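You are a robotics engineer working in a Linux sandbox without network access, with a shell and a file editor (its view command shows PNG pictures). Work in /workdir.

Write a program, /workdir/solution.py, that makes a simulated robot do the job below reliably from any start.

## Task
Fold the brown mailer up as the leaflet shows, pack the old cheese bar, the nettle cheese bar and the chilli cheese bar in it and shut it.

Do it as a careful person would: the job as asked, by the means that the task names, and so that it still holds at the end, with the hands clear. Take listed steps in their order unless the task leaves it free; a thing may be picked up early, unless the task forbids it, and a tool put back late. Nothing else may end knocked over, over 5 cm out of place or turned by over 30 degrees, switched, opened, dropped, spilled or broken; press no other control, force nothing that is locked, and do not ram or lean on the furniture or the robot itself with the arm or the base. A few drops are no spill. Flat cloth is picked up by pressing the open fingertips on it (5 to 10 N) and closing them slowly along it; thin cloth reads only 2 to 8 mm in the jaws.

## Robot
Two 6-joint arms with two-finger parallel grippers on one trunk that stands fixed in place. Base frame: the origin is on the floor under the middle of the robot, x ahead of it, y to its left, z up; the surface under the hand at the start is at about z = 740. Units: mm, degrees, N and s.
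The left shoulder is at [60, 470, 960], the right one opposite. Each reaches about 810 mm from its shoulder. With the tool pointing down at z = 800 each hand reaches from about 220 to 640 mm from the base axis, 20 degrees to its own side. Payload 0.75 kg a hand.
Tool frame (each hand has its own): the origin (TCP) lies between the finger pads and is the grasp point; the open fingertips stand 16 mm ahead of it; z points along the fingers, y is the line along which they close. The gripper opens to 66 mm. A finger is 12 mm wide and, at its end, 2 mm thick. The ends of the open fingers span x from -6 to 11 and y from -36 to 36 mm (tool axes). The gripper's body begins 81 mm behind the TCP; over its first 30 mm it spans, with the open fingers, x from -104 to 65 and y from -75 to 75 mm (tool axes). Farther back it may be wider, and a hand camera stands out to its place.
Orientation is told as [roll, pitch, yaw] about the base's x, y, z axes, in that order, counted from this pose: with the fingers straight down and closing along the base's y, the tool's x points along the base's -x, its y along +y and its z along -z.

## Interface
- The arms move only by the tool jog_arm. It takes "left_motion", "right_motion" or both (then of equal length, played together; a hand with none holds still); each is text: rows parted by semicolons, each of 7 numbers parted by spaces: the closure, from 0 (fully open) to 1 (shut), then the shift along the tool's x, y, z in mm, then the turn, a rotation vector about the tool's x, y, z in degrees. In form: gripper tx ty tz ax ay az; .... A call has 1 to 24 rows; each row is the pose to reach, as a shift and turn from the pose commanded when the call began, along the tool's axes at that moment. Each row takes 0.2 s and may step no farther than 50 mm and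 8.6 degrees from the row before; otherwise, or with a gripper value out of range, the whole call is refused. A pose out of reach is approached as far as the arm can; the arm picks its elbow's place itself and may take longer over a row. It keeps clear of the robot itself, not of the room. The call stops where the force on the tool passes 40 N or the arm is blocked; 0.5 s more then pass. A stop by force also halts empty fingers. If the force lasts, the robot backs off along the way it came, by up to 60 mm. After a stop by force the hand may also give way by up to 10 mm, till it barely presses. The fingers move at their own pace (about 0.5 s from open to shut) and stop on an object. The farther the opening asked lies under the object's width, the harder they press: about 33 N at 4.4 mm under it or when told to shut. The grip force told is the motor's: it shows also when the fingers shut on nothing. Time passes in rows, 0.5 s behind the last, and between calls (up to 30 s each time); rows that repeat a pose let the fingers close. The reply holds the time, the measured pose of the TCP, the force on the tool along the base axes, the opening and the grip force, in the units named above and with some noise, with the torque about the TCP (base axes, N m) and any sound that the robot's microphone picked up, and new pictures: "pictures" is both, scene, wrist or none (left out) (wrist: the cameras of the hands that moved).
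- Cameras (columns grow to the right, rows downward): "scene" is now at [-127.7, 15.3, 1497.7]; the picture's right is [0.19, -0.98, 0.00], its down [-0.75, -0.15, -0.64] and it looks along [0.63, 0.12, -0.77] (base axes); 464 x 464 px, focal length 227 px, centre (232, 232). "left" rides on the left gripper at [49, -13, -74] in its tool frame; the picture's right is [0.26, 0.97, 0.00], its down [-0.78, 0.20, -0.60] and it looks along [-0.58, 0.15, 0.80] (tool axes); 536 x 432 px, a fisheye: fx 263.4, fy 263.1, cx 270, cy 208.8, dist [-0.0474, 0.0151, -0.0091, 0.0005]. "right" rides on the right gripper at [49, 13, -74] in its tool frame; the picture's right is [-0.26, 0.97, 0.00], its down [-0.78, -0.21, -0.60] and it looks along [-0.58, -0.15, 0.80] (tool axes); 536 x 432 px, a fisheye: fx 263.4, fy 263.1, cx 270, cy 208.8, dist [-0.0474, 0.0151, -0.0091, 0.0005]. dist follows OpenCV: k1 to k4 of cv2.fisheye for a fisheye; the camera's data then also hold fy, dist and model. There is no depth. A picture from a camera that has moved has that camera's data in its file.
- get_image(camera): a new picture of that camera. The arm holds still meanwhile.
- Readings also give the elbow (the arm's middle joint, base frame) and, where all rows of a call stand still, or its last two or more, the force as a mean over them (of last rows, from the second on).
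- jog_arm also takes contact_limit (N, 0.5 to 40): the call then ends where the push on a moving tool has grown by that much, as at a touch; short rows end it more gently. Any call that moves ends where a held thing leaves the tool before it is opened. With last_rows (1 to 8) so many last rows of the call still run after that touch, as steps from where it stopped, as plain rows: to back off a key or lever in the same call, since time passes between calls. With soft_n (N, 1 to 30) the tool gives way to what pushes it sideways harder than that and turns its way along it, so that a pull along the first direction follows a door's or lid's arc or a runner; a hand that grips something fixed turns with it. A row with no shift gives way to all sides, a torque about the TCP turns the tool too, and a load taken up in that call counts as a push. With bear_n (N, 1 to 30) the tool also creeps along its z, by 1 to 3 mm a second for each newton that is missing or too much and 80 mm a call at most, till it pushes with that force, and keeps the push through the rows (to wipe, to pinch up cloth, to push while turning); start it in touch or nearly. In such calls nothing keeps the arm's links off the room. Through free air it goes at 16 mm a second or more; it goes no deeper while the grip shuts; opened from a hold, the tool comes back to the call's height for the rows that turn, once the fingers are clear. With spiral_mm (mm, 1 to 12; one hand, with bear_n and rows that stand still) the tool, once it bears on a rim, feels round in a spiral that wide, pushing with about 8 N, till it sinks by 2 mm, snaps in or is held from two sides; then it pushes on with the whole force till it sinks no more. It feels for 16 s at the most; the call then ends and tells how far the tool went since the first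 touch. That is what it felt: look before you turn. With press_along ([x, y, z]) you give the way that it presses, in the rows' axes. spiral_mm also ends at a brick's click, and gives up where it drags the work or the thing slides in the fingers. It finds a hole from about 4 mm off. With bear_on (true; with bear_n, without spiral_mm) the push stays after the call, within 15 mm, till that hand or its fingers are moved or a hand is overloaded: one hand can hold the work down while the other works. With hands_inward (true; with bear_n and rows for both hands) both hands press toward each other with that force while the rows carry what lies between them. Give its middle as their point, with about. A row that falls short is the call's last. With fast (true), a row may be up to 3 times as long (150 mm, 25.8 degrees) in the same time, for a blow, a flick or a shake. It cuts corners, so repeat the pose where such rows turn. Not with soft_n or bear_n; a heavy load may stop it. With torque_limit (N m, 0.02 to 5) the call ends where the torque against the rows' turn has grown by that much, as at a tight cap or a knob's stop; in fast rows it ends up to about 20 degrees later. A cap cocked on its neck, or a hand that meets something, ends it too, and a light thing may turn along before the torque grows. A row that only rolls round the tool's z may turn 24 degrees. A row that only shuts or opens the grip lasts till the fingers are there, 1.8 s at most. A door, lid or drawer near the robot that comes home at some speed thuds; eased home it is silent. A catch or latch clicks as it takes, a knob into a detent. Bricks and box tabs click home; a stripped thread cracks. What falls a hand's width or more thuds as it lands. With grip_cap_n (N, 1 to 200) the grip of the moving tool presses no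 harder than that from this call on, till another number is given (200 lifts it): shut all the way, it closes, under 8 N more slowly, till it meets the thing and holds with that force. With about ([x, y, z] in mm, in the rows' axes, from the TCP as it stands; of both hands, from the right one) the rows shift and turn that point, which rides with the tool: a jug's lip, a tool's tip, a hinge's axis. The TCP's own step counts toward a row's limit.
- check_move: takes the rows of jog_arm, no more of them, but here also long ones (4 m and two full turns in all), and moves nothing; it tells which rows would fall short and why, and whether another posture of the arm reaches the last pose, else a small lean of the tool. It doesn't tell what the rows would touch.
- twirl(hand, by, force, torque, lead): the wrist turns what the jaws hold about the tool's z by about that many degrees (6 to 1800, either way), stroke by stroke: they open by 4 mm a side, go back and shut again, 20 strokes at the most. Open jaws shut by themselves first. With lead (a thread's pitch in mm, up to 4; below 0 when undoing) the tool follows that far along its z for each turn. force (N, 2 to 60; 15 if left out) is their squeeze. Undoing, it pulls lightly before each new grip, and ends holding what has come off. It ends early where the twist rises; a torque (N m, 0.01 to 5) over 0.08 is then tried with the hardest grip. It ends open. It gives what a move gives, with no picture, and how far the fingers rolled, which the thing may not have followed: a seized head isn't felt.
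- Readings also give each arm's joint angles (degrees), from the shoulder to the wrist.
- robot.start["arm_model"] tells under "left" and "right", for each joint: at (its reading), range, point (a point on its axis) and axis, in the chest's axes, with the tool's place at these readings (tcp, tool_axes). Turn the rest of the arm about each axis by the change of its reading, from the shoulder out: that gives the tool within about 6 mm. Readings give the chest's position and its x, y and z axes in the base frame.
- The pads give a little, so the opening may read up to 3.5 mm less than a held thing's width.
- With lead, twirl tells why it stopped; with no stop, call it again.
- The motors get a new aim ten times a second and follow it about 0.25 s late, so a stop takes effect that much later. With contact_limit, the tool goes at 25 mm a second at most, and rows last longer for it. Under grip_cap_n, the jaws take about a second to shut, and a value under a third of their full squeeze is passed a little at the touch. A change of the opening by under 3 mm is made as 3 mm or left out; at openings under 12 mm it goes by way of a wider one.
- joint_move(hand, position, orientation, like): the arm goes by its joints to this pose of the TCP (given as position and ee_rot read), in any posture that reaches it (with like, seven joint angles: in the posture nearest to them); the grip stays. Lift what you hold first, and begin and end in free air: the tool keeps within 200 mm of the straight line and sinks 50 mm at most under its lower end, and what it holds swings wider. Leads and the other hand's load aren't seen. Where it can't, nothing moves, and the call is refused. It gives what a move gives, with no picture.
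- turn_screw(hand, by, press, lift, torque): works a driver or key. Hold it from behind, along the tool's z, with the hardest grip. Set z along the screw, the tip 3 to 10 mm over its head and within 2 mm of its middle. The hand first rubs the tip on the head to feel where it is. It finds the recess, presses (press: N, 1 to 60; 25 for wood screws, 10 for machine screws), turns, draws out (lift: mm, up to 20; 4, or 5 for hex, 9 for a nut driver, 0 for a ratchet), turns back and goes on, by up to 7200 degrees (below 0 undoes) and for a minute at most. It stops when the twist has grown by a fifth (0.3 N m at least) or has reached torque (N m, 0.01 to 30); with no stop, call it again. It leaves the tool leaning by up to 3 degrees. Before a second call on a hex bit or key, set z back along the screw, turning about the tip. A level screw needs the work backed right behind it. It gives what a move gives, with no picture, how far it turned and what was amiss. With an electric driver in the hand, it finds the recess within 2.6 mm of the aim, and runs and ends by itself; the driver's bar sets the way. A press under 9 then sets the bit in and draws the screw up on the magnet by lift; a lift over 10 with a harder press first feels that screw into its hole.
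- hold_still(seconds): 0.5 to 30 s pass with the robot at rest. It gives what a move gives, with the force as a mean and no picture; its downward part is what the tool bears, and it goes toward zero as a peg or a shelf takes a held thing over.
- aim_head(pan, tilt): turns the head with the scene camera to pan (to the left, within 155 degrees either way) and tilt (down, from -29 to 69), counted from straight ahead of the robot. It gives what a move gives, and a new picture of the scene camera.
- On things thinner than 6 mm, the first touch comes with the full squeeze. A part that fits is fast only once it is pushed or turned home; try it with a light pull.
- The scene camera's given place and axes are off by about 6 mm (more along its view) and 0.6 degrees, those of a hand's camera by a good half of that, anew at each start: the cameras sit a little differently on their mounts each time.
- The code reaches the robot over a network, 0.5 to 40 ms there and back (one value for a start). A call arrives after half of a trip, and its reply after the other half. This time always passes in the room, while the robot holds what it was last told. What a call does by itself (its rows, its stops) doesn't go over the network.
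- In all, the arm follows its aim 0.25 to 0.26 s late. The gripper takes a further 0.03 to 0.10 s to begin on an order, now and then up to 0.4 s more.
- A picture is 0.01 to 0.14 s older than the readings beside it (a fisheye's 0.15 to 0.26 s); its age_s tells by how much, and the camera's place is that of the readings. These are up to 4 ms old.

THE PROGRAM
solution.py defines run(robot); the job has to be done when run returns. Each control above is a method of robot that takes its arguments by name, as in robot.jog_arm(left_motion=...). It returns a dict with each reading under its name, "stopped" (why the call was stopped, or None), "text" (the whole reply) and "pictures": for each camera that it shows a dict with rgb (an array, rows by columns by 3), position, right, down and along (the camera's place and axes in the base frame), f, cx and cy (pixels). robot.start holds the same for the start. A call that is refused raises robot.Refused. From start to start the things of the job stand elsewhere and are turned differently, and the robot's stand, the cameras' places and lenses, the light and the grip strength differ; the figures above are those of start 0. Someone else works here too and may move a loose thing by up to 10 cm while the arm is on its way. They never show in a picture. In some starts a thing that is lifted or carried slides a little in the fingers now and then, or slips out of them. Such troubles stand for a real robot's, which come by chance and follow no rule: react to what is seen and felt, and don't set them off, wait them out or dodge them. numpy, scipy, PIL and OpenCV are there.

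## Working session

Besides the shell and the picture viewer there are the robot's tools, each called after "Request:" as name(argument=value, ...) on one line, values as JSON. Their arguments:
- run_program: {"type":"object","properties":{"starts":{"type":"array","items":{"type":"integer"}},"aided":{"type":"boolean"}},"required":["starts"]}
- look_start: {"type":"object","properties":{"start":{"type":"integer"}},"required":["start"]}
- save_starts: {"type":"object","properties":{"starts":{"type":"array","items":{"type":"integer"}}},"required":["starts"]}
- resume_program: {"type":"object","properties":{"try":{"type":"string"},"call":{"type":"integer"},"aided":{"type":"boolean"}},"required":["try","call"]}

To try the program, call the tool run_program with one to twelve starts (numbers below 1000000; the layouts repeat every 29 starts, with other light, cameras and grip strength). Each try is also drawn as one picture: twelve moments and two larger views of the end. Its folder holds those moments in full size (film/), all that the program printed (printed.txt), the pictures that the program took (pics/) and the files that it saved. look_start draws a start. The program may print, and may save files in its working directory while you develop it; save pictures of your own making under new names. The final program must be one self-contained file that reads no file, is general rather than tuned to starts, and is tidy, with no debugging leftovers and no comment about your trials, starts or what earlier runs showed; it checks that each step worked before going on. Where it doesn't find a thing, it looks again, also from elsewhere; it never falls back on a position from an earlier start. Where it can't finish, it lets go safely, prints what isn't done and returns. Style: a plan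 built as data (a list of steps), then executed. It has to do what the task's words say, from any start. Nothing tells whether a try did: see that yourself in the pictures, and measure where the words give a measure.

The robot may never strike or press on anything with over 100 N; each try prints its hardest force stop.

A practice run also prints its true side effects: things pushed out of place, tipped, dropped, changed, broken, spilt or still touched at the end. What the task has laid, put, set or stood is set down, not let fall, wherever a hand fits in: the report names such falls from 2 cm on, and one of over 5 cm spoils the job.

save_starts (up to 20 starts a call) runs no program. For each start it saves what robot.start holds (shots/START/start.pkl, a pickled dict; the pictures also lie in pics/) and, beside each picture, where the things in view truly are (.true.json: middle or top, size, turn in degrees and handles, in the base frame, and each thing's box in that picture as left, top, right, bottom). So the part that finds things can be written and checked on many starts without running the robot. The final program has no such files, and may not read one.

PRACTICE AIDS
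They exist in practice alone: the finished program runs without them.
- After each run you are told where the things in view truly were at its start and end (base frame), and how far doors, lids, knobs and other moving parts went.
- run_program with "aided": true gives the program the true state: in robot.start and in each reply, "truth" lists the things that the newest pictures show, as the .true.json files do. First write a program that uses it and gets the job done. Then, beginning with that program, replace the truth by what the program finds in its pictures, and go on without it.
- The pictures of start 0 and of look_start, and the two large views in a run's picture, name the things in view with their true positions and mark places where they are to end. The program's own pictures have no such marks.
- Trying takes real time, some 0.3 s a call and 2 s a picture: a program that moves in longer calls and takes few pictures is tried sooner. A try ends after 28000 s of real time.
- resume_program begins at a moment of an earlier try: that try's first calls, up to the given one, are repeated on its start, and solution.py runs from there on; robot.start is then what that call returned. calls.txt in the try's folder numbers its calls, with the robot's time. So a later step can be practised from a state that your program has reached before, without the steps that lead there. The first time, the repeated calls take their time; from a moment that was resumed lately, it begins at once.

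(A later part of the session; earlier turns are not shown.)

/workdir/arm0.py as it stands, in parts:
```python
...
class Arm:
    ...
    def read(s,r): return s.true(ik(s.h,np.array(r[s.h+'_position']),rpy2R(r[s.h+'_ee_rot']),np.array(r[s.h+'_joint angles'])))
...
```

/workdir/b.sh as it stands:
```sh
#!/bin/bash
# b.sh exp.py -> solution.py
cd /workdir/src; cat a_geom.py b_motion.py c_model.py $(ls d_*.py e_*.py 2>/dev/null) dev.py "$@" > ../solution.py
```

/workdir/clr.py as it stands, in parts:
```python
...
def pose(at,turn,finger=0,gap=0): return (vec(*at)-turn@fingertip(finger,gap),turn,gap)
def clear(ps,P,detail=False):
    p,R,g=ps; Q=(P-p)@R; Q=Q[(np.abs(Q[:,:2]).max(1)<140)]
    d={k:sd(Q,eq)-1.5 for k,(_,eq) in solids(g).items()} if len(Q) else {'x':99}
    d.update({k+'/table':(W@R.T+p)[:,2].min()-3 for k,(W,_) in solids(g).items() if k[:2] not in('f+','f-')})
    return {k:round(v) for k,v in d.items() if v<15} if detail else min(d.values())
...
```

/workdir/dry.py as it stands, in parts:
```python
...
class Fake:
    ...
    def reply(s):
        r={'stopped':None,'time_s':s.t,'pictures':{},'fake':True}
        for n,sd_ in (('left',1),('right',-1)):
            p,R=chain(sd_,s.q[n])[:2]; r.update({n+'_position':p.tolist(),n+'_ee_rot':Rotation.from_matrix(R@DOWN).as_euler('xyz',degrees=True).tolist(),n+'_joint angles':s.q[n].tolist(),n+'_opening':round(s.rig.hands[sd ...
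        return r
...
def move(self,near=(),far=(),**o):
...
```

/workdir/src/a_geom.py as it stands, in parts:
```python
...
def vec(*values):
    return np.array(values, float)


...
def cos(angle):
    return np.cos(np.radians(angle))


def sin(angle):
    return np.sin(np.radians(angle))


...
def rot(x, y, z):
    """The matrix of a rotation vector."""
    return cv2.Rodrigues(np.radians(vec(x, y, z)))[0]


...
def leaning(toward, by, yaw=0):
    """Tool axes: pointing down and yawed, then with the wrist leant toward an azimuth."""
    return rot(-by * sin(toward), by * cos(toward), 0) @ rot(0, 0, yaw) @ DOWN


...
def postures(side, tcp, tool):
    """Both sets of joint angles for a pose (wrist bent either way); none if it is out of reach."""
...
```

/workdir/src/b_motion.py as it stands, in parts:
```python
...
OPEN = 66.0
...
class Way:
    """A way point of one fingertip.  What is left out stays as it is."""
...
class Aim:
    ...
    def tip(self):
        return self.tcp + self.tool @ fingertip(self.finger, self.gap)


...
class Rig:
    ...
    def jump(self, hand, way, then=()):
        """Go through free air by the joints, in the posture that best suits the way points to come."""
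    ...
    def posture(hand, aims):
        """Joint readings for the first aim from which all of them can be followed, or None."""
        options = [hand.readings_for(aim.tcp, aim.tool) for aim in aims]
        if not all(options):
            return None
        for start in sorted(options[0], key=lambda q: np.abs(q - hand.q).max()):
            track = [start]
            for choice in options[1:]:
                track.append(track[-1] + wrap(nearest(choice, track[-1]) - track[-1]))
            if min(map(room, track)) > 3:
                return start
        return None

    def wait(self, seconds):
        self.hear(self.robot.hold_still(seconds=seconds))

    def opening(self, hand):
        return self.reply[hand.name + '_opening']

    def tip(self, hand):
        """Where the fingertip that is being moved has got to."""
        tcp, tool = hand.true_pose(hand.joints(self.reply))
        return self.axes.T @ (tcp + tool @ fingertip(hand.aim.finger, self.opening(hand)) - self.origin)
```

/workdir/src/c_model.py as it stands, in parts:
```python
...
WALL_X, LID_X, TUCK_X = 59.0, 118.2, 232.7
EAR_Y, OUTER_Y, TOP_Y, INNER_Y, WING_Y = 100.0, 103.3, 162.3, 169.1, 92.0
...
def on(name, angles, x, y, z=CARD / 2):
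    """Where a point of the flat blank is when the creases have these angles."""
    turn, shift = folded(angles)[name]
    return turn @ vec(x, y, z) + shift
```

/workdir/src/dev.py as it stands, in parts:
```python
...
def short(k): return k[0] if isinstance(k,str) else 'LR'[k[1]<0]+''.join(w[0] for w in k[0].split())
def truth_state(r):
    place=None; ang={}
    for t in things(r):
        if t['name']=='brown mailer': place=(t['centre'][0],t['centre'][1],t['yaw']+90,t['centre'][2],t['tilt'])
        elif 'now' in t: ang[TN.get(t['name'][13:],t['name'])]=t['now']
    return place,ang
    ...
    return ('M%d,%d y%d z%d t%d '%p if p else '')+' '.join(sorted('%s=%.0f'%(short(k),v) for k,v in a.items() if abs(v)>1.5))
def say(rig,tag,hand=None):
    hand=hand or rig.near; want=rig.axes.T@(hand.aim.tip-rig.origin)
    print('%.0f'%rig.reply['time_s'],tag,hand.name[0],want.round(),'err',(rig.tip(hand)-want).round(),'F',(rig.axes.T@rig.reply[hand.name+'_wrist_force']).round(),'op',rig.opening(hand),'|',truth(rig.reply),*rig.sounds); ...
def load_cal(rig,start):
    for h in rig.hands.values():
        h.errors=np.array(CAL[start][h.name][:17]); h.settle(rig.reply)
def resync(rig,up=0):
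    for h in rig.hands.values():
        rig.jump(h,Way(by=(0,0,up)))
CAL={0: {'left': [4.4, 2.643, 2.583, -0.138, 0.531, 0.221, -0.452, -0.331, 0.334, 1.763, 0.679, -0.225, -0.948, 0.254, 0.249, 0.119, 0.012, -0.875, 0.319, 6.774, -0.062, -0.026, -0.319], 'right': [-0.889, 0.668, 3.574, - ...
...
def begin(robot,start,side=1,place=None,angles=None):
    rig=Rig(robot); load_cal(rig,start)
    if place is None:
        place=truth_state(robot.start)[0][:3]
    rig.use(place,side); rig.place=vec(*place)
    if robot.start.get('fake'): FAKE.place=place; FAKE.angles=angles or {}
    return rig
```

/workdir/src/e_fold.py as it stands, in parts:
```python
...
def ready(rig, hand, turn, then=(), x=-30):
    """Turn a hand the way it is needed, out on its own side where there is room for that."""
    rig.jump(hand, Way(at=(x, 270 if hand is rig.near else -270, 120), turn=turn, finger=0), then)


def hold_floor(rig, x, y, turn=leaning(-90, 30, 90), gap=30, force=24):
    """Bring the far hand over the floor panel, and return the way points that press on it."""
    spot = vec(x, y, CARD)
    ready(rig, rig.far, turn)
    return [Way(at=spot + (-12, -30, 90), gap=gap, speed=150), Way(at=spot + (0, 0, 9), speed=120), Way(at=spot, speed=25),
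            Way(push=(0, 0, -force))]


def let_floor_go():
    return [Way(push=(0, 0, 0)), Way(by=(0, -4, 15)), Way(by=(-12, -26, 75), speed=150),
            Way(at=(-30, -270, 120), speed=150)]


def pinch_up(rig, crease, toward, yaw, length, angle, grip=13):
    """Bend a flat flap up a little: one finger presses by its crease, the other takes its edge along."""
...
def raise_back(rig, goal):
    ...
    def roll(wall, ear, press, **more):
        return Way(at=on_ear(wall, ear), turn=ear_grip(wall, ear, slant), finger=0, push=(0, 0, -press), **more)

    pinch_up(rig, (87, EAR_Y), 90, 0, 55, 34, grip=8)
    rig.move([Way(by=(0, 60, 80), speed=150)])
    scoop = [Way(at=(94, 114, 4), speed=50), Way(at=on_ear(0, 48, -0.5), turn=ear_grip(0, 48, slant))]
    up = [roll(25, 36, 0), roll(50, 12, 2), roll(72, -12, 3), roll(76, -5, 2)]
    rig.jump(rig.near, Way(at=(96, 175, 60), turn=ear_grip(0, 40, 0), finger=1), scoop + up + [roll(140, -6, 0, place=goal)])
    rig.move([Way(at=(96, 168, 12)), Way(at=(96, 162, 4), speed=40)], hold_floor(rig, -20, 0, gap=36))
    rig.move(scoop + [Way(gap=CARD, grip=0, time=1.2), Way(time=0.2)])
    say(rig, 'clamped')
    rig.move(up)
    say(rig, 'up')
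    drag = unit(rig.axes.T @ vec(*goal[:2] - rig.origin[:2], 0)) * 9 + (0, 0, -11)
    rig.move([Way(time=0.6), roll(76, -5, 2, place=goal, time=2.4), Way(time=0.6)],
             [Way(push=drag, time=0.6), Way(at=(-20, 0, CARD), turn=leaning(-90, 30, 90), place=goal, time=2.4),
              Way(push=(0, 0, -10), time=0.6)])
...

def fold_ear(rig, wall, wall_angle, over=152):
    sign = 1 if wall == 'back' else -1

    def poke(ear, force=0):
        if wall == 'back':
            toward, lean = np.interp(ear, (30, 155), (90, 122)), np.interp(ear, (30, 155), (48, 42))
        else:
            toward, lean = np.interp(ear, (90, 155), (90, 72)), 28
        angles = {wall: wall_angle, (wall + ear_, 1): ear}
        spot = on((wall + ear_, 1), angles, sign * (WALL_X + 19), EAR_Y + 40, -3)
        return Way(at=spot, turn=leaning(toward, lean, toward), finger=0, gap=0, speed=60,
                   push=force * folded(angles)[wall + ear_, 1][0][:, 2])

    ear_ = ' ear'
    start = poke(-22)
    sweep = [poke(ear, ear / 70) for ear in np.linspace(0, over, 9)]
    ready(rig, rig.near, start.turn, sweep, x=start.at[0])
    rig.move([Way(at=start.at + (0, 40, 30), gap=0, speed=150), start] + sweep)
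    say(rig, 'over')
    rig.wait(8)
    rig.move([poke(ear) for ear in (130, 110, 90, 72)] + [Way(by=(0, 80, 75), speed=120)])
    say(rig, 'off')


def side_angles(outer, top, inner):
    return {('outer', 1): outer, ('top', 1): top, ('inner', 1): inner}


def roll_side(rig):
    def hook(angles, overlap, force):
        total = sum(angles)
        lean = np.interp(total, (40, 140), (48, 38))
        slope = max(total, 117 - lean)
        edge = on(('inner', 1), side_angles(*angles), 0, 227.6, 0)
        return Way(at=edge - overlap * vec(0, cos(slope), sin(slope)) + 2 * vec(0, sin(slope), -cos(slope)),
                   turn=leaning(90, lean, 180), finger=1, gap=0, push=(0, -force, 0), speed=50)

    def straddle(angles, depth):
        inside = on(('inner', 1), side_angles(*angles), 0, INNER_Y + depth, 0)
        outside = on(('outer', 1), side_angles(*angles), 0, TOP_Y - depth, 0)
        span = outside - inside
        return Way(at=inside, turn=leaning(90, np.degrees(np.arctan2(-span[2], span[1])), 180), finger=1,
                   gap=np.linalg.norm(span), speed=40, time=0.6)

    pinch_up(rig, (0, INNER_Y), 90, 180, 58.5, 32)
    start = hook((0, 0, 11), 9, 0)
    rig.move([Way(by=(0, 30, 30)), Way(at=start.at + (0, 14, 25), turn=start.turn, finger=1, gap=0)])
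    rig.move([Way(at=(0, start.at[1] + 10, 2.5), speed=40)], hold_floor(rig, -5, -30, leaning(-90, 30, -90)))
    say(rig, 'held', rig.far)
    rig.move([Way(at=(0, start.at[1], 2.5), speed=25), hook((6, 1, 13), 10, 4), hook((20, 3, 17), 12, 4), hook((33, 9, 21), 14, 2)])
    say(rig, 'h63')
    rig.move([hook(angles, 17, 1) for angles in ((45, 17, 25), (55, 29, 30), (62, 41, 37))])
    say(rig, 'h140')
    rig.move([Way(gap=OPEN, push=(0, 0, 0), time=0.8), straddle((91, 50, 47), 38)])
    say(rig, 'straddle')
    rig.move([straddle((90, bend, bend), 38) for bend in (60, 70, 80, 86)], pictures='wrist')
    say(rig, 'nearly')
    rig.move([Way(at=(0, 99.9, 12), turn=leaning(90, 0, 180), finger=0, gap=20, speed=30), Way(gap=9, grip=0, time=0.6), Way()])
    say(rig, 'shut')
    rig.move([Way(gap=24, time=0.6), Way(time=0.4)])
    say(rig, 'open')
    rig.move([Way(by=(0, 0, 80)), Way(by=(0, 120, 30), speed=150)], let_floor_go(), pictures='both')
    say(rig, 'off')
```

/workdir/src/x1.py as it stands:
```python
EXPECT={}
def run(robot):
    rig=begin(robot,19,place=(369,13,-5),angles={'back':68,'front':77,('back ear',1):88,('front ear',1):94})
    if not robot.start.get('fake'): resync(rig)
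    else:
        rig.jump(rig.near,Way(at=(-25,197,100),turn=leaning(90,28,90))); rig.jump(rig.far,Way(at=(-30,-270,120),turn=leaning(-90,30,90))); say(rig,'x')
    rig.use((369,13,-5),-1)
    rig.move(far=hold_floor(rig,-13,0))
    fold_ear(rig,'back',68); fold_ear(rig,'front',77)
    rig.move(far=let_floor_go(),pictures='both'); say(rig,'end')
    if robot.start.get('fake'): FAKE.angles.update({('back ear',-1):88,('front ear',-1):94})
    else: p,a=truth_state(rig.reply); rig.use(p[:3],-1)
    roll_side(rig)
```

```bash
cd /workdir && python3 - <<'EOF'
s=open('src/e_fold.py').read()
s=s.replace("def hold_floor(rig, x, y, turn=leaning(-90, 30, 90), gap=30, force=24):","def hold_floor(rig, x=-8, y=-38, turn=leaning(-110, 16, 180), gap=0, force=24):")
s=s.replace("hold_floor(rig, -20, 0, gap=36)","hold_floor(rig, -20, 0, leaning(-90, 30, 90), 36)")
a=s.index("        if wall == 'back':\n            toward"); b=s.index("        return Way(at=spot, turn=leaning(toward, lean, toward)")
s=s[:a]+'''        toward, lean, yaw, out, along = (np.interp(ear, (30, 150), pair) for pair in EAR_POKES[wall])
        angles = {wall: wall_angle, (wall + ear_, 1): ear}
        spot = on((wall + ear_, 1), angles, sign * (WALL_X + out), EAR_Y + along, -3)
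'''+s[b:].replace("leaning(toward, lean, toward)","leaning(toward, lean, yaw)")
s=s.replace("def fold_ear(","""EAR_POKES = {'back': ((98, 114), (48, 51), (91, 120), (26, 26), (43, 43)),
             'front': ((86, 70), (33, 31), (76, 76), (28, 28), (39, 39))}


def fold_ear(""")
a=s.index('def roll_side')
s=s[:a]+'''def roll_side(rig):
    x = -24

    def turn(lean, bend):
        skew, back = np.interp(bend, (60, 75, 86), (20, 8, 0)), np.interp(bend, (58, 75), (0, 18))
        return leaning(90, lean, -skew) @ rot(0, -back, 0) if 0 else leaning(90, lean) @ rot(0, 0, -skew) @ rot(0, -back, 0)

    def hook(angles, overlap, force):
        total = sum(angles)
        lean = np.interp(total, (40, 140), (48, 38))
        slope = max(total, 117 - lean)
        edge = on(('inner', 1), side_angles(*angles), x + 10 * (total < 100), 227.6, 0)
        return Way(at=edge - overlap * vec(0, cos(slope), sin(slope)) + 2 * vec(0, sin(slope), -cos(slope)),
                   turn=turn(lean, 0), finger=-1, gap=0, push=(0, -force, 0), speed=50)

    def straddle(angles, depth):
        inside = on(('inner', 1), side_angles(*angles), x, INNER_Y + depth, 0)
        outside = on(('outer', 1), side_angles(*angles), x, TOP_Y - depth, 0)
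        span = outside - inside
        axes = turn(np.degrees(np.arctan2(-span[2], span[1])), angles[1])
        return Way(at=inside, turn=axes, finger=-1, gap=min(OPEN, (span @ span) / (span @ axes[:, 1])), speed=40, time=0.6)

    pinch_up(rig, (-5, INNER_Y), 90, 180, 58.5, 32)
    rig.move([Way(by=(0, 90, 70), speed=150)])
    start = hook((0, 0, 11), 9, 0)
    curl = [hook((6, 1, 13), 10, 4), hook((20, 3, 17), 12, 4), hook((33, 9, 21), 14, 2)]
    curl2 = [hook(angles, 17, 1) for angles in ((45, 17, 25), (55, 29, 30), (62, 41, 37))]
    rig.jump(rig.near, Way(at=start.at + (0, 40, 70), turn=start.turn, finger=0), curl + curl2)
    rig.move([Way(at=start.at + (0, 14, 20), finger=-1, gap=0), Way(at=(*start.at[:2] + (0, 10), 3.5), speed=40)], hold_floor(rig))
    say(rig, 'held', rig.far)
    rig.move([Way(at=(*start.at[:2], 3.5), speed=25)] + curl)
    say(rig, 'h63')
    rig.move(curl2)
    say(rig, 'h140')
    rig.move([Way(gap=OPEN, push=(0, 0, 0), time=0.8), straddle((91, 50, 47), 38)])
    say(rig, 'straddle')
    rig.move([straddle((90, bend, bend), 38) for bend in (60, 68, 75, 81, 86)], pictures='wrist')
    say(rig, 'nearly')
    rig.move([Way(at=(x, 99.9, 12), turn=turn(0, 90), finger=0, gap=20, speed=30), Way(gap=9, grip=0, time=0.6), Way()])
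    say(rig, 'shut')
    rig.move([Way(gap=24, time=0.6), Way(time=0.4)])
    say(rig, 'open')
    rig.move([Way(by=(-15, 0, 80)), Way(by=(0, 120, 30), speed=150)], let_floor_go(), pictures='both')
    say(rig, 'off')
'''
s=s.replace("leaning(90, lean, -skew) @ rot(0, -back, 0) if 0 else ","")
open('src/e_fold.py','w').write(s)
EOF
sed -i 's/hold_floor(rig,-13,0)/hold_floor(rig)/' src/x1.py; ./b.sh x1.py; python3 dry.py | cut -c1-260
```

```text
   x          t=6 #23  | 
   over       t=26 #77 r.f-/Rbe:-7 r.f+/Rbe:-4 r.d405/Ri:9 r.d405/table:11 | l reach459 q4[-171,-163] q5[-42,-33] q6[6,33] r reach389 q4[78,151] q5[21,42] q6[24,46]
   off        t=37 #84  | r reach369 q4[97,148] q5[22,31] q6[24,46]
   over       t=45 #106 r.f+/Rfe:-7 r.f-/Rfe:-6 | r reach418 q4[49,89] q5[18,32] q6[47,90]
   off        t=56 #113  | r reach414 q4[49,61] q5[26,36] q6[72,88]
   end        t=59 #120  | l reach459 q4[-171,-162] q5[-42,-33] q6[1,33]
   pinch      t=68 #136  | r reach397 q4[0,1] q5[35,48] q6[-132,-129]
   lifted     t=76 #145 r.rail/Rfe:9 r.rail/Rbe:12 | r reach498 q4[-17,-1] q5[38,80] q6[-127,-113]
   held       t=86 #174 r.rail/table:9 r.rail/Rfe:9 r.rail/Rbe:12 | r reach497 q4[-19,103] q5[42,82] q6[-118,-40] l reach459 q4[-171,-163] q5[-42,-33] q6[6,33]
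   h63        t=89 #180 r.rail/table:9 | r reach300 q4[90,104] q5[34,42] q6[-54,-25]
   h140       t=91 #186  | r reach365 q4[64,88] q5[24,33] q6[-22,14]
   straddle   t=94 #192  | r reach365 q4[67,88] q5[21,24] q6[-9,11]
   nearly     t=98 #200  | r reach432 q4[-26,76] q5[16,36] q6[3,98]
   shut       t=99 #203  | r reach443 q4[-26,-26] q5[38,40] q6[86,87]
   open       t=101 #206  | r reach443 q4[-26,-26] q5[40,40] q6[86,86]
   off        t=104 #213  | r reach445 q4[-25,-22] q5[42,51] q6[77,86] l reach459 q4[-171,-162] q5[-42,-33] q6[1,33]
```

```bash
cd /workdir && python3 - <<'EOF'
s=open('src/b_motion.py').read()
s=s.replace("for start in sorted(options[0], key=lambda q: np.abs(q - hand.q).max()):","for start in options[0]:")
open('src/b_motion.py','w').write(s)
EOF
./b.sh x1.py; python3 dry.py | cut -c1-200 | head -5
```

```text
   x          t=5 #15  | 
   over       t=23 #61 r.f-/Rbe:-7 r.f+/Rbe:-4 r.d405/Ri:9 r.d405/table:11 | l reach459 q4[-171,-163] q5[-42,-33] q6[6,33] r reach389 q4[78,151] q5[21,42] q6[24,46]
   off        t=34 #68  | r reach369 q4[97,148] q5[22,31] q6[24,46]
   over       t=42 #90 r.f+/Rfe:-7 r.f-/Rfe:-6 | r reach418 q4[49,89] q5[18,32] q6[47,90]
   off        t=53 #97  | r reach414 q4[49,61] q5[26,36] q6[72,88]
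```

Request:
resume_program(try="runs/035_start19", call=62, aided=true)

```text
start 19: the program crashed; ended at 261 s after 32 calls; force stops 1, the hardest at 40 N; side effects: cheese mailer is still touched; cheese mailer right side is still touched; cheese mailer right inner is still touched; picture: runs/036_start19/film.png
truly, at the start (base frame, mm): brown mailer middle [370.0, 39.0, 741.0], turned -95.0 degrees; old cheese bar middle [411.0, 369.0, 749.0], turned -141.0 degrees; brown mailer inside top [374.0, 39.0, 743.0], turned -95.0 degrees; nettle cheese bar middle [654.0, 180.0, 749.0], turned -92.0 degrees; chilli cheese bar middle [436.0, -393.0, 749.0], turned 121.0 degrees; brown mailer left inner wall middle [387.0, 236.0, 741.0], turned to 0.0 degrees (shut 90.0, open 0.0); brown mailer left wall top middle [384.0, 204.0, 741.0], turned to 0.0 degrees (shut 90.0, open 0.0); brown mailer left outer wall middle [382.0, 172.0, 741.0], turned to -0.0 degrees (shut 90.0, open 0.0); brown mailer left back ear middle [468.0, 157.0, 741.0], turned to 0.0 degrees (shut 90.0, open 0.0); brown mailer left front ear middle [294.0, 172.0, 741.0], turned to -0.0 degrees (shut 90.0, open 0.0); brown mailer right wall top middle [356.0, -126.0, 741.0], turned to 0.0 degrees (shut 90.0, open 0.0); brown mailer right inner wall middle [353.0, -158.0, 741.0], turned to 0.0 degrees (shut 90.0, open 0.0); brown mailer right outer wall middle [359.0, -93.0, 741.0], turned to -0.0 degrees (shut 90.0, open 0.0); brown mailer right front ear middle [272.0, -79.0, 741.0], turned to -0.0 degrees (shut 90.0, open 0.0); brown mailer left lid wing middle [556.0, 137.0, 741.0], turned to 0.0 degrees (shut 90.0, open 0.0); brown mailer right back ear middle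 [446.0, -94.0, 741.0], turned to 0.0 degrees (shut 90.0, open 0.0)
truly, at the end (base frame, mm): brown mailer middle [370.0, 13.0, 741.0], turned -95.0 degrees; old cheese bar middle [411.0, 369.0, 749.0], turned -141.0 degrees; brown mailer inside top [374.0, 12.0, 743.0], turned -95.0 degrees; nettle cheese bar middle [654.0, 180.0, 749.0], turned -92.0 degrees; chilli cheese bar middle [436.0, -393.0, 749.0], turned 121.0 degrees; brown mailer right wall top middle [362.0, -77.0, 802.0], turned to 28.8 degrees (shut 90.0, open 0.0); brown mailer right inner wall middle [365.0, -47.0, 797.0], turned to 66.0 degrees (shut 90.0, open 0.0); brown mailer right front ear middle [312.0, -66.0, 775.0], turned to 131.0 degrees (shut 90.0, open 0.0); brown mailer right outer wall middle [362.0, -85.0, 771.0], turned to 100.9 degrees (shut 90.0, open 0.0); brown mailer left front ear middle [334.0, 114.0, 777.0], turned to 93.7 degrees (shut 90.0, open 0.0); brown mailer front wall middle [301.0, 18.0, 769.0], turned to 69.0 degrees (shut 90.0, open 0.0); brown mailer right back ear middle [413.0, -78.0, 777.0], turned to 119.9 degrees (shut 90.0, open 0.0); brown mailer left back ear middle [425.0, 109.0, 778.0], turned to 88.0 degrees (shut 90.0, open 0.0); brown mailer left outer wall middle [381.0, 145.0, 741.0], turned to 0.0 degrees (shut 90.0, open 0.0); brown mailer back wall middle [441.0, 7.0, 768.0], turned to 64.8 degrees (shut 90.0, open 0.0); brown mailer left wall top middle [384.0, 178.0, 742.0], turned to 0.4 degrees (shut 90.0, open 0.0)
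truly, parts that move: brown mailer left inner wall turns from 90 (shut) to 0 (open) degrees: 0 at the start, 0 to 0.6 on the way, 0.6 at the end; brown mailer left wall top turns from 90 (shut) to 0 (open) degrees: 0 at the start, -0.7 to 0.5 on the way, 0.4 at the end; brown mailer left outer wall turns from 90 (shut) to 0 (open) degrees: -0 at the start, -0 to 1.8 on the way, 0 at the end; brown mailer left back ear turns from 90 (shut) to 0 (open) degrees: 0 at the start, 0 to 149 on the way, 88 at the end; brown mailer left front ear turns from 90 (shut) to 0 (open) degrees: -0 at the start, -20.4 to 158.1 on the way, 93.7 at the end; brown mailer right wall top turns from 90 (shut) to 0 (open) degrees: 0 at the start, -0.1 to 41.7 on the way, 28.8 at the end; brown mailer right inner wall turns from 90 (shut) to 0 (open) degrees: 0 at the start, 0 to 68.2 on the way, 66 at the end; brown mailer right outer wall turns from 90 (shut) to 0 (open) degrees: -0 at the start, -0.1 to 101.9 on the way, 100.9 at the end
186 over r [46. 64. 35.] err [4. 0. 2.] F [-4.  6.  4.] op 0.0 | M369,13 y-5 z741 t0 Lbe=88 Lfe=94 Rbe=150 Rfe=-8 b=65 f=77
198 off r [ 32. 198. 115.] err [-1. -0.  0.] F [ 7. -4. -4.] op 0.0 | M369,13 y-5 z741 t0 Lbe=88 Lfe=94 Rbe=90 b=65 f=77
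206 over r [-44.  68.  34.] err [-5. -1.  1.] F [-4.  6.  3.] op 0.0 | M369,13 y-5 z741 t0 Lbe=88 Lfe=94 Rbe=90 Rfe=158 b=65 f=73
218 off r [-31. 196. 112.] err [-0. -0. -1.] F [ 5. -5. -4.] op 0.0 | M369,13 y-5 z741 t0 Lbe=88 Lfe=94 Rbe=90 Rfe=94 b=65 f=73
221 end r [-31. 196. 112.] err [-1.  1. -1.] F [ 4. -3. -4.] op 0.0 | M370,13 y-5 z741 t0 Lbe=88 Lfe=94 Rbe=90 Rfe=94
229 pinch r [ -5. 166.   3.] err [-2.  2. -2.] F [-4.  4. 26.] op 60.2 | M369,12 y-5 z742 t0 Lfe=94 Rbe=90 Rfe=94 f=73
238 lifted r [ -5. 166.   3.] err [-2.  1. -1.] F [-6.  9. 30.] op 58.3 | M369,12 y-5 z742 t0 Rbe=90 Rfe=95 Ri=36 b=65 f=73
248 held l [ -8. -38.   3.] err [-0. -1. -1.] F [-3. -5. 27.] op 0.0 | M370,13 y-5 z741 t0 Lbe=88 Lfe=94 Rfe=94 Ri=15 b=65 f=73
251 h63 r [-14. 183.  76.] err [ 1. -1.  1.] F [ 1.  1. -5.] op 0.0 | M370,13 y-5 z741 t0 Lbe=88 Lfe=94 Rbe=90 Rfe=94 Ri=32 Ro=28 Rt=11 b=65 f=73
254 h140 r [-24. 100.  90.] err [ 1. -1.  3.] F [-4.  6.  3.] op 0.0 | M370,13 y-5 z741 t0 Lbe=88 Lfe=94 Rbe=90 Rfe=94 Ri=26 Ro=84 Rt=7 b=65 f=73
257 straddle r [-24.  59.  61.] err [ 5. -0.  4.] F [-4.  5.  6.] op 63.1 | M370,13 y-5 z741 t0 Lbe=88 Lfe=94 Rbe=122 Rfe=139 Ri=37 Ro=101 Rt=42 b=64 f=71
260 nearly r [-24.  90.  24.] err [  5. -28.  35.] F [-6. 11. 29.] op 33.1 | M370,13 y-5 z741 t0 Lbe=88 Lfe=94 Rbe=120 Rfe=138 Ri=68 Ro=102 Rt=26 b=65 f=70
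Traceback (most recent call last):
  File "solution.py", line 668, in run
    roll_side(rig)
    ~~~~~~~~~^^^^^
  File "solution.py", line 612, in roll_side
    rig.move([Way(at=(x, 99.9, 12), turn=turn(0, 90), finger=0, gap=20, speed=30), Way(gap=9, grip=0, time=0.6), Way()])
    ~~~~~~~~^^^^^^^^^^^^^^^^^^^^^^^^^^^^^^^^^^^^^^^^^^^^^^^^^^^^^^^^^^^^^^^^^^^^^^^^^^^^^^^^^^^^^^^^^^^^^^^^^^^^^^^^^^^^
  File "solution.py", line 294, in move
    raise Trouble(self.reply['stopped'])
<run_path>.Trouble: stopped in row 3 (right hand): the force on the tool passed its limit at 40 N (the readings are from after the stop); the commanded pose is now the measured one
```

```bash
cd /workdir
grep -n "" runs/036_start19/calls.txt | sed -n '74,86p' | cut -d: -f2 | tr '\n' ';'
python3 - <<'EOF'
s=open('src/e_fold.py').read()
a=s.index('def roll_side')
s=s[:a]+'''def roll_side(rig):
    x = -24

    def turn(lean):
        skew, back = np.interp(lean, (2, 15, 30, 55), (0, 8, 16, 8)), np.interp(lean, (15, 32), (18, 0))
        return leaning(90, lean) @ rot(0, 0, -skew) @ rot(0, -back, 0)

    def hook(angles, overlap, force, gap=0):
        total = sum(angles)
        lean = np.interp(total, (50, 120), (48, 62))
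        slope = max(total, 117 - lean)
        edge = on(('inner', 1), side_angles(*angles), x + 10, 227.6, 0)
        return Way(at=edge - overlap * vec(0, cos(slope), sin(slope)) + 2 * vec(0, sin(slope), -cos(slope)),
                   turn=turn(lean), finger=-1, gap=gap, push=(0, -force, 0), speed=50)

    def straddle(angles, inner, outer):
        inside = on(('inner', 1), side_angles(*angles), x, INNER_Y + inner, -1)
        span = on(('outer', 1), side_angles(*angles), x, TOP_Y - outer, -1) - inside
        axes = turn(np.degrees(np.arctan2(-span[2], span[1])))
        return Way(at=inside, turn=axes, finger=-1, gap=min(OPEN, (span @ span) / (span @ axes[:, 1])), push=(0, 0, 0),
                   speed=40, time=0.6)

    pinch_up(rig, (-5, INNER_Y), 90, 180, 58.5, 32)
    rig.move([Way(by=(0, 90, 70), speed=150)])
    start = hook((0, 0, 11), 9, 0)
    curl = [hook((6, 1, 15), 10, 4), hook((16, 5, 24), 12, 4), hook((28, 11, 32), 13, 2)]
    curl2 = [hook((50, 16, 33), 13, 1, 30), hook((66, 21, 34), 13, 1, 64)]
    rig.jump(rig.near, Way(at=start.at + (0, 40, 70), turn=start.turn, finger=0), curl + curl2)
    rig.move([Way(at=start.at + (0, 14, 20), finger=-1, gap=0), Way(at=(*start.at[:2] + (0, 10), 3.5), speed=40)], hold_floor(rig))
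    say(rig, 'held', rig.far)
    rig.move([Way(at=(*start.at[:2], 3.5), speed=25)] + curl)
    say(rig, 'h63')
    for way in curl2:
        rig.move([way]); say(rig, 'h')
    for args in (((80, 22, 36), 44, 16), ((88, 34, 42), 43, 18), ((89, 48, 48), 42, 20), ((90, 58, 58), 41, 26), ((90, 68, 68), 40, 33),
                 ((90, 77, 77), 39, 38), ((90, 86, 86), 38, 38)):
        rig.move([straddle(*args)]); say(rig, 's%d' % sum(args[0]))
    rig.move([Way(at=(x, 99.9, 12), turn=turn(0), finger=0, gap=20, speed=30), Way(gap=9, grip=0, time=0.6), Way()])
    say(rig, 'shut')
    rig.move([Way(gap=24, time=0.6), Way(time=0.4)])
    say(rig, 'open')
    rig.move([Way(by=(-15, 0, 80)), Way(by=(0, 120, 30), speed=150)], let_floor_go(), pictures='both')
    say(rig, 'off')
'''
open('src/e_fold.py','w').write(s)
EOF
cat > src/x1.py <<'EOF'
EXPECT={}
def run(robot):
    rig=begin(robot,19,side=-1,place=(370,13,-5),angles={'back':86,'front':86,('back ear',1):88,('front ear',1):94,('back ear',-1):88,('front ear',-1):94})
    if not robot.start.get('fake'): resync(rig)
    else:
        rig.jump(rig.near,Way(at=(-25,197,100),turn=leaning(90,28,90))); rig.jump(rig.far,Way(at=(-30,-270,120),turn=leaning(-90,30,90))); say(rig,'x')
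    roll_side(rig)
EOF
./b.sh x1.py; python3 dry.py | cut -c1-200
```

```text
74 205.0 s jog_arm;75 206.1 s jog_arm;76 214.6 s hold_still;77 217.8 s jog_arm;78 220.9 s jog_arm;79 224.3 s joint_move;80 225.7 s jog_arm;81 228.0 s jog_arm;82 228.9 s jog_arm;83 233.0 s jog_arm;84 237.6 s hold_still;85 239.3 s jog_arm;86 240.6 s jog_arm;   x          t=5 #15  | 
   pinch      t=14 #31  | r reach398 q4[0,1] q5[35,48] q6[-132,-129]
   lifted     t=22 #40 r.fish/Rw:7 r.fish/l:9 r.rail/Rfe:12 | r reach499 q4[-17,-1] q5[38,80] q6[-127,-113]
   held       t=36 #77 r.fish/Rw:7 r.rail/table:10 r.fish/l:10 r.rail/Rfe:12 | r reach498 q4[-19,103] q5[42,82] q6[-118,-49] l reach460 q4[-171,-163] q5[-42,-33] q6[6,33]
   h63        t=39 #84 r.rail/table:10 | r reach295 q4[98,104] q5[38,42] q6[-63,-48]
   h          t=41 #87  | r reach304 q4[101,107] q5[41,44] q6[-52,-49]
   h          t=42 #89  | r reach316 q4[109,115] q5[45,47] q6[-58,-54]
   s138       t=43 #91  | r reach328 q4[116,117] q5[42,46] q6[-58,-56]
   s164       t=45 #93 r.d405/Rw:7 | r reach368 q4[77,112] q5[22,36] q6[-48,-5]
   s185       t=46 #95 r.d405/Rw:2 | r reach398 q4[16,60] q5[17,19] q6[14,60]
   s206       t=47 #97 r.d405/Rw:11 | r reach414 q4[-20,2] q5[20,26] q6[73,93]
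   s226       t=48 #99  | r reach421 q4[-25,-22] q5[27,29] q6[93,95]
   s244       t=49 #101  | r reach420 q4[-26,-25] q5[29,29] q6[94,95]
   s262       t=50 #103  | r reach434 q4[-26,-25] q5[32,37] q6[88,92]
   shut       t=52 #106  | r reach444 q4[-26,-26] q5[39,40] q6[86,87]
   open       t=53 #109  | r reach444 q4[-26,-26] q5[40,40] q6[86,86]
   off        t=57 #116  | r reach445 q4[-25,-22] q5[42,51] q6[77,86] l reach460 q4[-171,-162] q5[-42,-33] q6[1,33]
```

```bash
cd /workdir && cat > tmp/s4.py <<'EOF'
exec(open('clr.py').read())
for yw in (160,180,200):
    print(yw,[postures(-1,*pose(vec(380,0,740)+p,leaning(-110,16,yw))[:2])[0][4:].round() for p in ((-30,-270,120),(-8,-38,3))])
EOF
python3 tmp/s4.py
```

```text
160 [array([  17.,   40., -143.]), array([   8.,   35., -113.])]
180 [array([  17.,   40., -163.]), array([   8.,   35., -134.])]
200 [array([ 17.,  40., 176.]), array([   8.,   35., -154.])]
```

```bash
cd /workdir && python3 - <<'EOF'
s=open('src/e_fold.py').read()
s=s.replace("""    ready(rig, rig.far, turn)
    return [Way(at=spot + (-12, -30, 90), gap=gap, speed=150),""","""    ready(rig, rig.far, rot(0, 0, -25) @ turn)
    return [Way(at=spot + (-12, -30, 90), turn=turn, gap=gap, speed=150),""")
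s=s.replace("np.interp(lean, (2, 15, 30, 55), (0, 8, 16, 8)), np.interp(lean, (15, 32), (18, 0))","np.interp(lean, (2, 10, 25, 55), (0, 8, 20, 8)), np.interp(lean, (18, 34), (18, 0))")
open('src/e_fold.py','w').write(s)
EOF
./b.sh x1.py; python3 dry.py | cut -c1-200 | sed -n '4p;8,12p'
```

```text
   held       t=33 #69 r.fish/Rw:7 r.rail/table:10 r.fish/l:10 r.rail/Rfe:12 | r reach498 q4[-19,103] q5[42,82] q6[-118,-49] l reach460 q4[9,11] q5[34,43] q6[-148,-144]
   s138       t=40 #83  | r reach328 q4[116,117] q5[42,46] q6[-58,-56]
   s164       t=41 #85 r.d405/Rw:8 | r reach368 q4[78,112] q5[22,35] q6[-48,-4]
   s185       t=42 #87 r.d405/Rw:7 | r reach397 q4[7,64] q5[15,19] q6[12,77]
   s206       t=44 #89  | r reach417 q4[-24,-6] q5[21,28] q6[87,101]
   s226       t=45 #91  | r reach424 q4[-25,-24] q5[29,31] q6[98,100]
```

Request:
resume_program(try="runs/036_start19", call=78, aided=true)

```text
start 19: the program crashed; ended at 270 s after 25 calls; force stops 1, the hardest at 40 N; side effects: cheese mailer is still touched; cheese mailer right side is still touched; cheese mailer right inner is still touched; picture: runs/037_start19/film.png
truly, at the start (base frame, mm): brown mailer middle [370.0, 39.0, 741.0], turned -95.0 degrees; old cheese bar middle [411.0, 369.0, 749.0], turned -141.0 degrees; brown mailer inside top [374.0, 39.0, 743.0], turned -95.0 degrees; nettle cheese bar middle [654.0, 180.0, 749.0], turned -92.0 degrees; chilli cheese bar middle [436.0, -393.0, 749.0], turned 121.0 degrees; brown mailer left inner wall middle [387.0, 236.0, 741.0], turned to 0.0 degrees (shut 90.0, open 0.0); brown mailer left wall top middle [384.0, 204.0, 741.0], turned to 0.0 degrees (shut 90.0, open 0.0); brown mailer left outer wall middle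 [382.0, 172.0, 741.0], turned to -0.0 degrees (shut 90.0, open 0.0); brown mailer left back ear middle [468.0, 157.0, 741.0], turned to 0.0 degrees (shut 90.0, open 0.0); brown mailer left front ear middle [294.0, 172.0, 741.0], turned to -0.0 degrees (shut 90.0, open 0.0); brown mailer right wall top middle [356.0, -126.0, 741.0], turned to 0.0 degrees (shut 90.0, open 0.0); brown mailer right inner wall middle [353.0, -158.0, 741.0], turned to 0.0 degrees (shut 90.0, open 0.0); brown mailer right outer wall middle [359.0, -93.0, 741.0], turned to -0.0 degrees (shut 90.0, open 0.0); brown mailer right front ear middle [272.0, -79.0, 741.0], turned to -0.0 degrees (shut 90.0, open 0.0); brown mailer left lid wing middle [556.0, 137.0, 741.0], turned to 0.0 degrees (shut 90.0, open 0.0); brown mailer right back ear middle [446.0, -94.0, 741.0], turned to 0.0 degrees (shut 90.0, open 0.0)
truly, at the end (base frame, mm): brown mailer middle [369.0, 12.0, 741.0], turned -95.0 degrees; old cheese bar middle [411.0, 369.0, 749.0], turned -141.0 degrees; brown mailer inside top [373.0, 12.0, 743.0], turned -95.0 degrees; nettle cheese bar middle [654.0, 180.0, 749.0], turned -92.0 degrees; chilli cheese bar middle [436.0, -393.0, 749.0], turned 121.0 degrees; brown mailer right inner wall middle [364.0, -55.0, 795.0], turned to 94.3 degrees (shut 90.0, open 0.0); brown mailer right wall top middle [361.0, -83.0, 803.0], turned to 11.5 degrees (shut 90.0, open 0.0); brown mailer right front ear middle [317.0, -74.0, 776.0], turned to 111.3 degrees (shut 90.0, open 0.0); brown mailer right outer wall middle [361.0, -87.0, 771.0], turned to 96.8 degrees (shut 90.0, open 0.0); brown mailer left front ear middle [334.0, 114.0, 777.0], turned to 93.7 degrees (shut 90.0, open 0.0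); brown mailer front wall middle [301.0, 18.0, 769.0], turned to 70.4 degrees (shut 90.0, open 0.0); brown mailer right back ear middle [409.0, -84.0, 778.0], turned to 106.2 degrees (shut 90.0, open 0.0); brown mailer left back ear middle [424.0, 109.0, 778.0], turned to 88.0 degrees (shut 90.0, open 0.0); brown mailer left outer wall middle [381.0, 145.0, 742.0], turned to 0.0 degrees (shut 90.0, open 0.0); brown mailer back wall middle [440.0, 6.0, 769.0], turned to 65.8 degrees (shut 90.0, open 0.0); brown mailer left wall top middle [383.0, 177.0, 742.0], turned to 0.4 degrees (shut 90.0, open 0.0)
truly, parts that move: brown mailer left inner wall turns from 90 (shut) to 0 (open) degrees: 0 at the start, 0 to 0.6 on the way, 0.6 at the end; brown mailer left wall top turns from 90 (shut) to 0 (open) degrees: 0 at the start, 0 to 0.4 on the way, 0.4 at the end; brown mailer left outer wall turns from 90 (shut) to 0 (open) degrees: -0 at the start, -0 to -0 on the way, 0 at the end; brown mailer left back ear turns from 90 (shut) to 0 (open) degrees: 0 at the start, 0 to 88 on the way, 88 at the end; brown mailer left front ear turns from 90 (shut) to 0 (open) degrees: -0 at the start, -0 to 93.7 on the way, 93.7 at the end; brown mailer right wall top turns from 90 (shut) to 0 (open) degrees: 0 at the start, -0.1 to 29.9 on the way, 11.5 at the end; brown mailer right inner wall turns from 90 (shut) to 0 (open) degrees: 0 at the start, 0 to 96.9 on the way, 94.3 at the end; brown mailer right outer wall turns from 90 (shut) to 0 (open) degrees: -0 at the start, -0.1 to 98.5 on the way, 96.8 at the end
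4 Ri=36 b=64 f=73
253 held l [ -8. -38.   3.] err [-0. -1. -2.] F [-2. -3. 28.] op 0.0 | M369,12 y-5 z741 t0 Lbe=88 Lfe=94 Rfe=94 Ri=15 b=64 f=73
256 h63 r [-14. 179.  75.] err [ 0. -2.  1.] F [ 0.  3. -0.] op 0.0 | M369,12 y-5 z741 t0 Lbe=88 Lfe=94 Rbe=90 Rfe=94 Ri=33 Ro=30 Rt=12 b=64 f=73
258 h r [-14. 140.  98.] err [ 2. -1.  2.] F [-4.  4.  4.] op 30.1 | M369,12 y-5 z741 t0 Lbe=88 Lfe=94 Rbe=90 Rfe=94 Ri=30 Ro=56 Rt=10 b=64 f=73
259 h r [-14. 107. 103.] err [ 1. -1.  2.] F [-4.  4.  4.] op 63.9 | M369,12 y-5 z741 t0 Lbe=88 Lfe=94 Rbe=90 Rfe=94 Ri=28 Ro=75 Rt=9 b=64 f=73
260 s138 r [-24.  81.  98.] err [4. 1. 3.] F [-3.  4.  5.] op 64.0 | M369,12 y-5 z741 t0 Lbe=88 Lfe=94 Rbe=91 Rfe=94 Ri=26 Ro=90 Rt=8 b=64 f=73
262 s164 r [-24.  61.  80.] err [ 4. -0.  2.] F [ 0.  2. -3.] op 63.9 | M369,12 y-5 z741 t0 Lbe=88 Lfe=94 Rbe=109 Rfe=126 Ri=38 Ro=98 Rt=17 b=64 f=73
264 s185 r [-24.  57.  64.] err [ 4. -0.  4.] F [-3.  6.  4.] op 57.2 | M369,12 y-5 z741 t0 Lbe=88 Lfe=94 Rbe=110 Rfe=121 Ri=49 Ro=98 Rt=29 b=64 f=72
265 s206 r [-24.  60.  48.] err [ 2. -2.  8.] F [-3.  7.  6.] op 49.9 | M369,12 y-5 z741 t0 Lbe=88 Lfe=94 Rbe=109 Rfe=117 Ri=69 Ro=97 Rt=30 b=65 f=72
266 s226 r [-24.  67.  36.] err [ 2. -9. 18.] F [-9. 16. 24.] op 44.8 | M369,12 y-5 z741 t0 Lbe=88 Lfe=94 Rbe=108 Rfe=118 Ri=85 Ro=98 Rt=18 b=65 f=71
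268 s244 r [-24.  77.  28.] err [  2. -18.  25.] F [-7.  7. 34.] op 43.5 | M369,12 y-5 z741 t0 Lbe=88 Lfe=94 Rbe=108 Rfe=116 Ri=90 Ro=98 Rt=14 b=65 f=71
269 s262 r [-24.  89.  24.] err [  2. -28.  30.] F [-8. 11. 29.] op 40.1 | M369,12 y-5 z741 t0 Lbe=88 Lfe=94 Rbe=106 Rfe=111 Ri=97 Ro=97 Rt=9 b=65 f=70
Traceback (most recent call last):
  File "solution.py", line 661, in run
    roll_side(rig)
    ~~~~~~~~~^^^^^
  File "solution.py", line 611, in roll_side
    rig.move([Way(at=(x, 99.9, 12), turn=turn(0), finger=0, gap=20, speed=30), Way(gap=9, grip=0, time=0.6), Way()])
    ~~~~~~~~^^^^^^^^^^^^^^^^^^^^^^^^^^^^^^^^^^^^^^^^^^^^^^^^^^^^^^^^^^^^^^^^^^^^^^^^^^^^^^^^^^^^^^^^^^^^^^^^^^^^^^^^
  File "solution.py", line 294, in move
    raise Trouble(self.reply['stopped'])
<run_path>.Trouble: stopped in row 3 (right hand): the force on the tool passed its limit at 40 N (the readings are from after the stop); the commanded pose is now the measured one
```

```bash
cd /workdir
python3 - <<'EOF'
s=open('src/e_fold.py').read()
a=s.index('def roll_side')
s=s[:a]+'''def roll_side(rig):
    x = -24

    def turn(lean, back):
        skew = np.interp(lean, (2, 10, 25, 55), (0, 8, 20, 8)) * (back is None)
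        back = np.interp(lean, (18, 34), (18, 0)) if back is None else back
        return leaning(90, lean) @ rot(0, 0, -skew) @ rot(0, -back, 0)

    def hook(angles, lean, back, overlap, force=0, gap=0):
        slope = max(sum(angles), 117 - lean)
        edge = on(('inner', 1), side_angles(*angles), x + 12, 227.6, 0)
        return Way(at=edge - overlap * vec(0, cos(slope), sin(slope)) + 2 * vec(0, sin(slope), -cos(slope)),
                   turn=turn(lean, back), finger=-1, gap=gap, push=(0, -force, 0), speed=50)

    def straddle(angles, inner, outer):
        inside = on(('inner', 1), side_angles(*angles), x, INNER_Y + inner, -1)
        span = on(('outer', 1), side_angles(*angles), x, TOP_Y - outer, -1) - inside
        axes = turn(np.degrees(np.arctan2(-span[2], span[1])), None)
        return Way(at=inside, turn=axes, finger=-1, gap=min(OPEN, (span @ span) / (span @ axes[:, 1])), push=(0, 0, 0),
                   speed=40, time=0.6)

    pinch_up(rig, (-5, INNER_Y), 90, 180, 58.5, 32)
    rig.move([Way(by=(0, 90, 70), speed=150)])
    start = hook((0, 0, 11), 48, 0, 9)
    curl = [hook((6, 1, 15), 48, 0, 10, 4), hook((14, 5, 28), 30, 0, 14, 3), hook((14, 10, 40), 5, 8, 18, 2),
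            hook((10, 20, 55), -12, 18, 22, 1), hook((5, 35, 72), -18, 24, 24, 1), hook((2, 46, 84), -20, 26, 24, 1)]
    lift = [hook((4, 32, 62), 0, 15, 20), hook((8, 28, 54), 25, 0, 18), hook((30, 30, 55), 42, 0, 17), hook((55, 32, 56), 44, 0, 17, gap=30),
            hook((72, 34, 58), 40, 0, 17, gap=64)]
    rig.jump(rig.near, Way(at=start.at + (0, 40, 70), turn=start.turn, finger=0), curl + lift)
    rig.move([Way(at=start.at + (0, 14, 20), finger=-1, gap=0), Way(at=(*start.at[:2] + (0, 10), 3.5), speed=40)], hold_floor(rig))
    rig.move([Way(at=(*start.at[:2], 3.5), speed=25)])
    for way in curl:
        rig.move([way]); say(rig, 'c')
    rig.wait(7)
    say(rig, 'dwell')
    for way in lift:
        rig.move([way]); say(rig, 'l')
    for args in (((88, 38, 62), 42, 20), ((90, 48, 70), 41, 26), ((90, 62, 78), 40, 33), ((90, 76, 84), 39, 38), ((90, 86, 88), 38, 38)):
        rig.move([straddle(*args)]); say(rig, 's%d' % sum(args[0]))
        if rig.tip(rig.near)[2] - straddle(*args).at[2] > 12:
            return
    rig.move([Way(at=(x, 99.9, 12), turn=turn(0, None), finger=0, gap=20, speed=30), Way(gap=9, grip=0, time=0.6), Way()])
    say(rig, 'shut')
    rig.move([Way(gap=24, time=0.6), Way(time=0.4)])
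    say(rig, 'open')
    rig.move([Way(by=(-15, 0, 80)), Way(by=(0, 120, 30), speed=150)], let_floor_go(), pictures='both')
    say(rig, 'off')
'''
open('src/e_fold.py','w').write(s)
s=open('src/dev.py').read()
a=s.index('def say'); b=s.index('def load_cal')
s=s[:a]+'''SEEN={}
def say(rig,tag,hand=None):
    hand=hand or rig.near; want=rig.axes.T@(hand.aim.tip-rig.origin); I=lambda v:','.join('%.0f'%x for x in v)
    p,a=truth_state(rig.reply); new=[]
    if p and np.abs(vec(*p)-SEEN.get('M',0)).max()>1.4: SEEN['M']=vec(*p); new.append('M%d,%d y%d z%d t%d'%p)
    for k,v in a.items():
        if abs(v-SEEN.get(k,0))>1.4: SEEN[k]=v; new.append('%s=%.0f'%(short(k),v))
    print('%.0f'%rig.reply['time_s'],tag,I(want),'e'+I(rig.tip(hand)-want),'F'+I(rig.axes.T@rig.reply[hand.name+'_wrist_force']),'op%.0f'%rig.opening(hand),*sorted(new),*rig.sounds); rig.sounds.clear()
'''+s[b:]
open('src/dev.py','w').write(s)
EOF
./b.sh x1.py; python3 dry.py | cut -c1-200 | sed -n '4,$p'
```

```text
   c          t=34 #71 r.fish/Rw:7 r.fish/l:10 r.rail/Rfe:12 | r reach498 q4[-19,104] q5[40,82] q6[-118,-59] l reach460 q4[9,11] q5[34,43] q6[-148,-144]
   c          t=36 #73  | r reach316 q4[61,96] q5[25,35] q6[-59,-16]
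   c          t=37 #75  | r reach366 q4[-7,42] q5[22,33] q6[5,58]
   c          t=38 #77  | r reach408 q4[-28,-16] q5[39,51] q6[68,80]
   c          t=39 #79  | r reach437 q4[-34,-30] q5[54,59] q6[82,85]
   c          t=40 #81  | r reach456 q4[-36,-35] q5[59,61] q6[86,87]
   dwell      t=47 #81  | 
   l          t=49 #83  | r reach439 q4[-33,-21] q5[38,55] q6[76,86]
   l          t=50 #86  | r reach381 q4[-14,40] q5[24,33] q6[11,68]
   l          t=51 #88  | r reach348 q4[50,81] q5[25,28] q6[-30,1]
   l          t=53 #90  | r reach348 q4[82,86] q5[28,28] q6[-32,-30]
   l          t=54 #92 r.d405/Rw:11 | r reach365 q4[78,83] q5[24,27] q6[-29,-22]
   s188       t=55 #95 r.d405/Rw:9 | r reach397 q4[4,71] q5[14,20] q6[-9,80]
   s208       t=56 #97  | r reach416 q4[-24,-8] q5[22,28] q6[89,101]
   s230       t=58 #99  | r reach426 q4[-25,-24] q5[29,32] q6[97,100]
   s250       t=59 #101  | r reach427 q4[-25,-25] q5[32,33] q6[95,96]
   s264       t=60 #103  | r reach436 q4[-25,-25] q5[35,38] q6[88,92]
   shut       t=61 #106  | r reach444 q4[-26,-26] q5[39,40] q6[86,87]
   open       t=63 #109  | r reach444 q4[-26,-26] q5[40,40] q6[86,86]
   TROUBLE    t=63 #116  | r reach445 q4[-25,-22] q5[42,51] q6[77,86] l reach460 q4[9,18] q5[34,43] q6[-179,-147]
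the left arm would meet a joint limit
```

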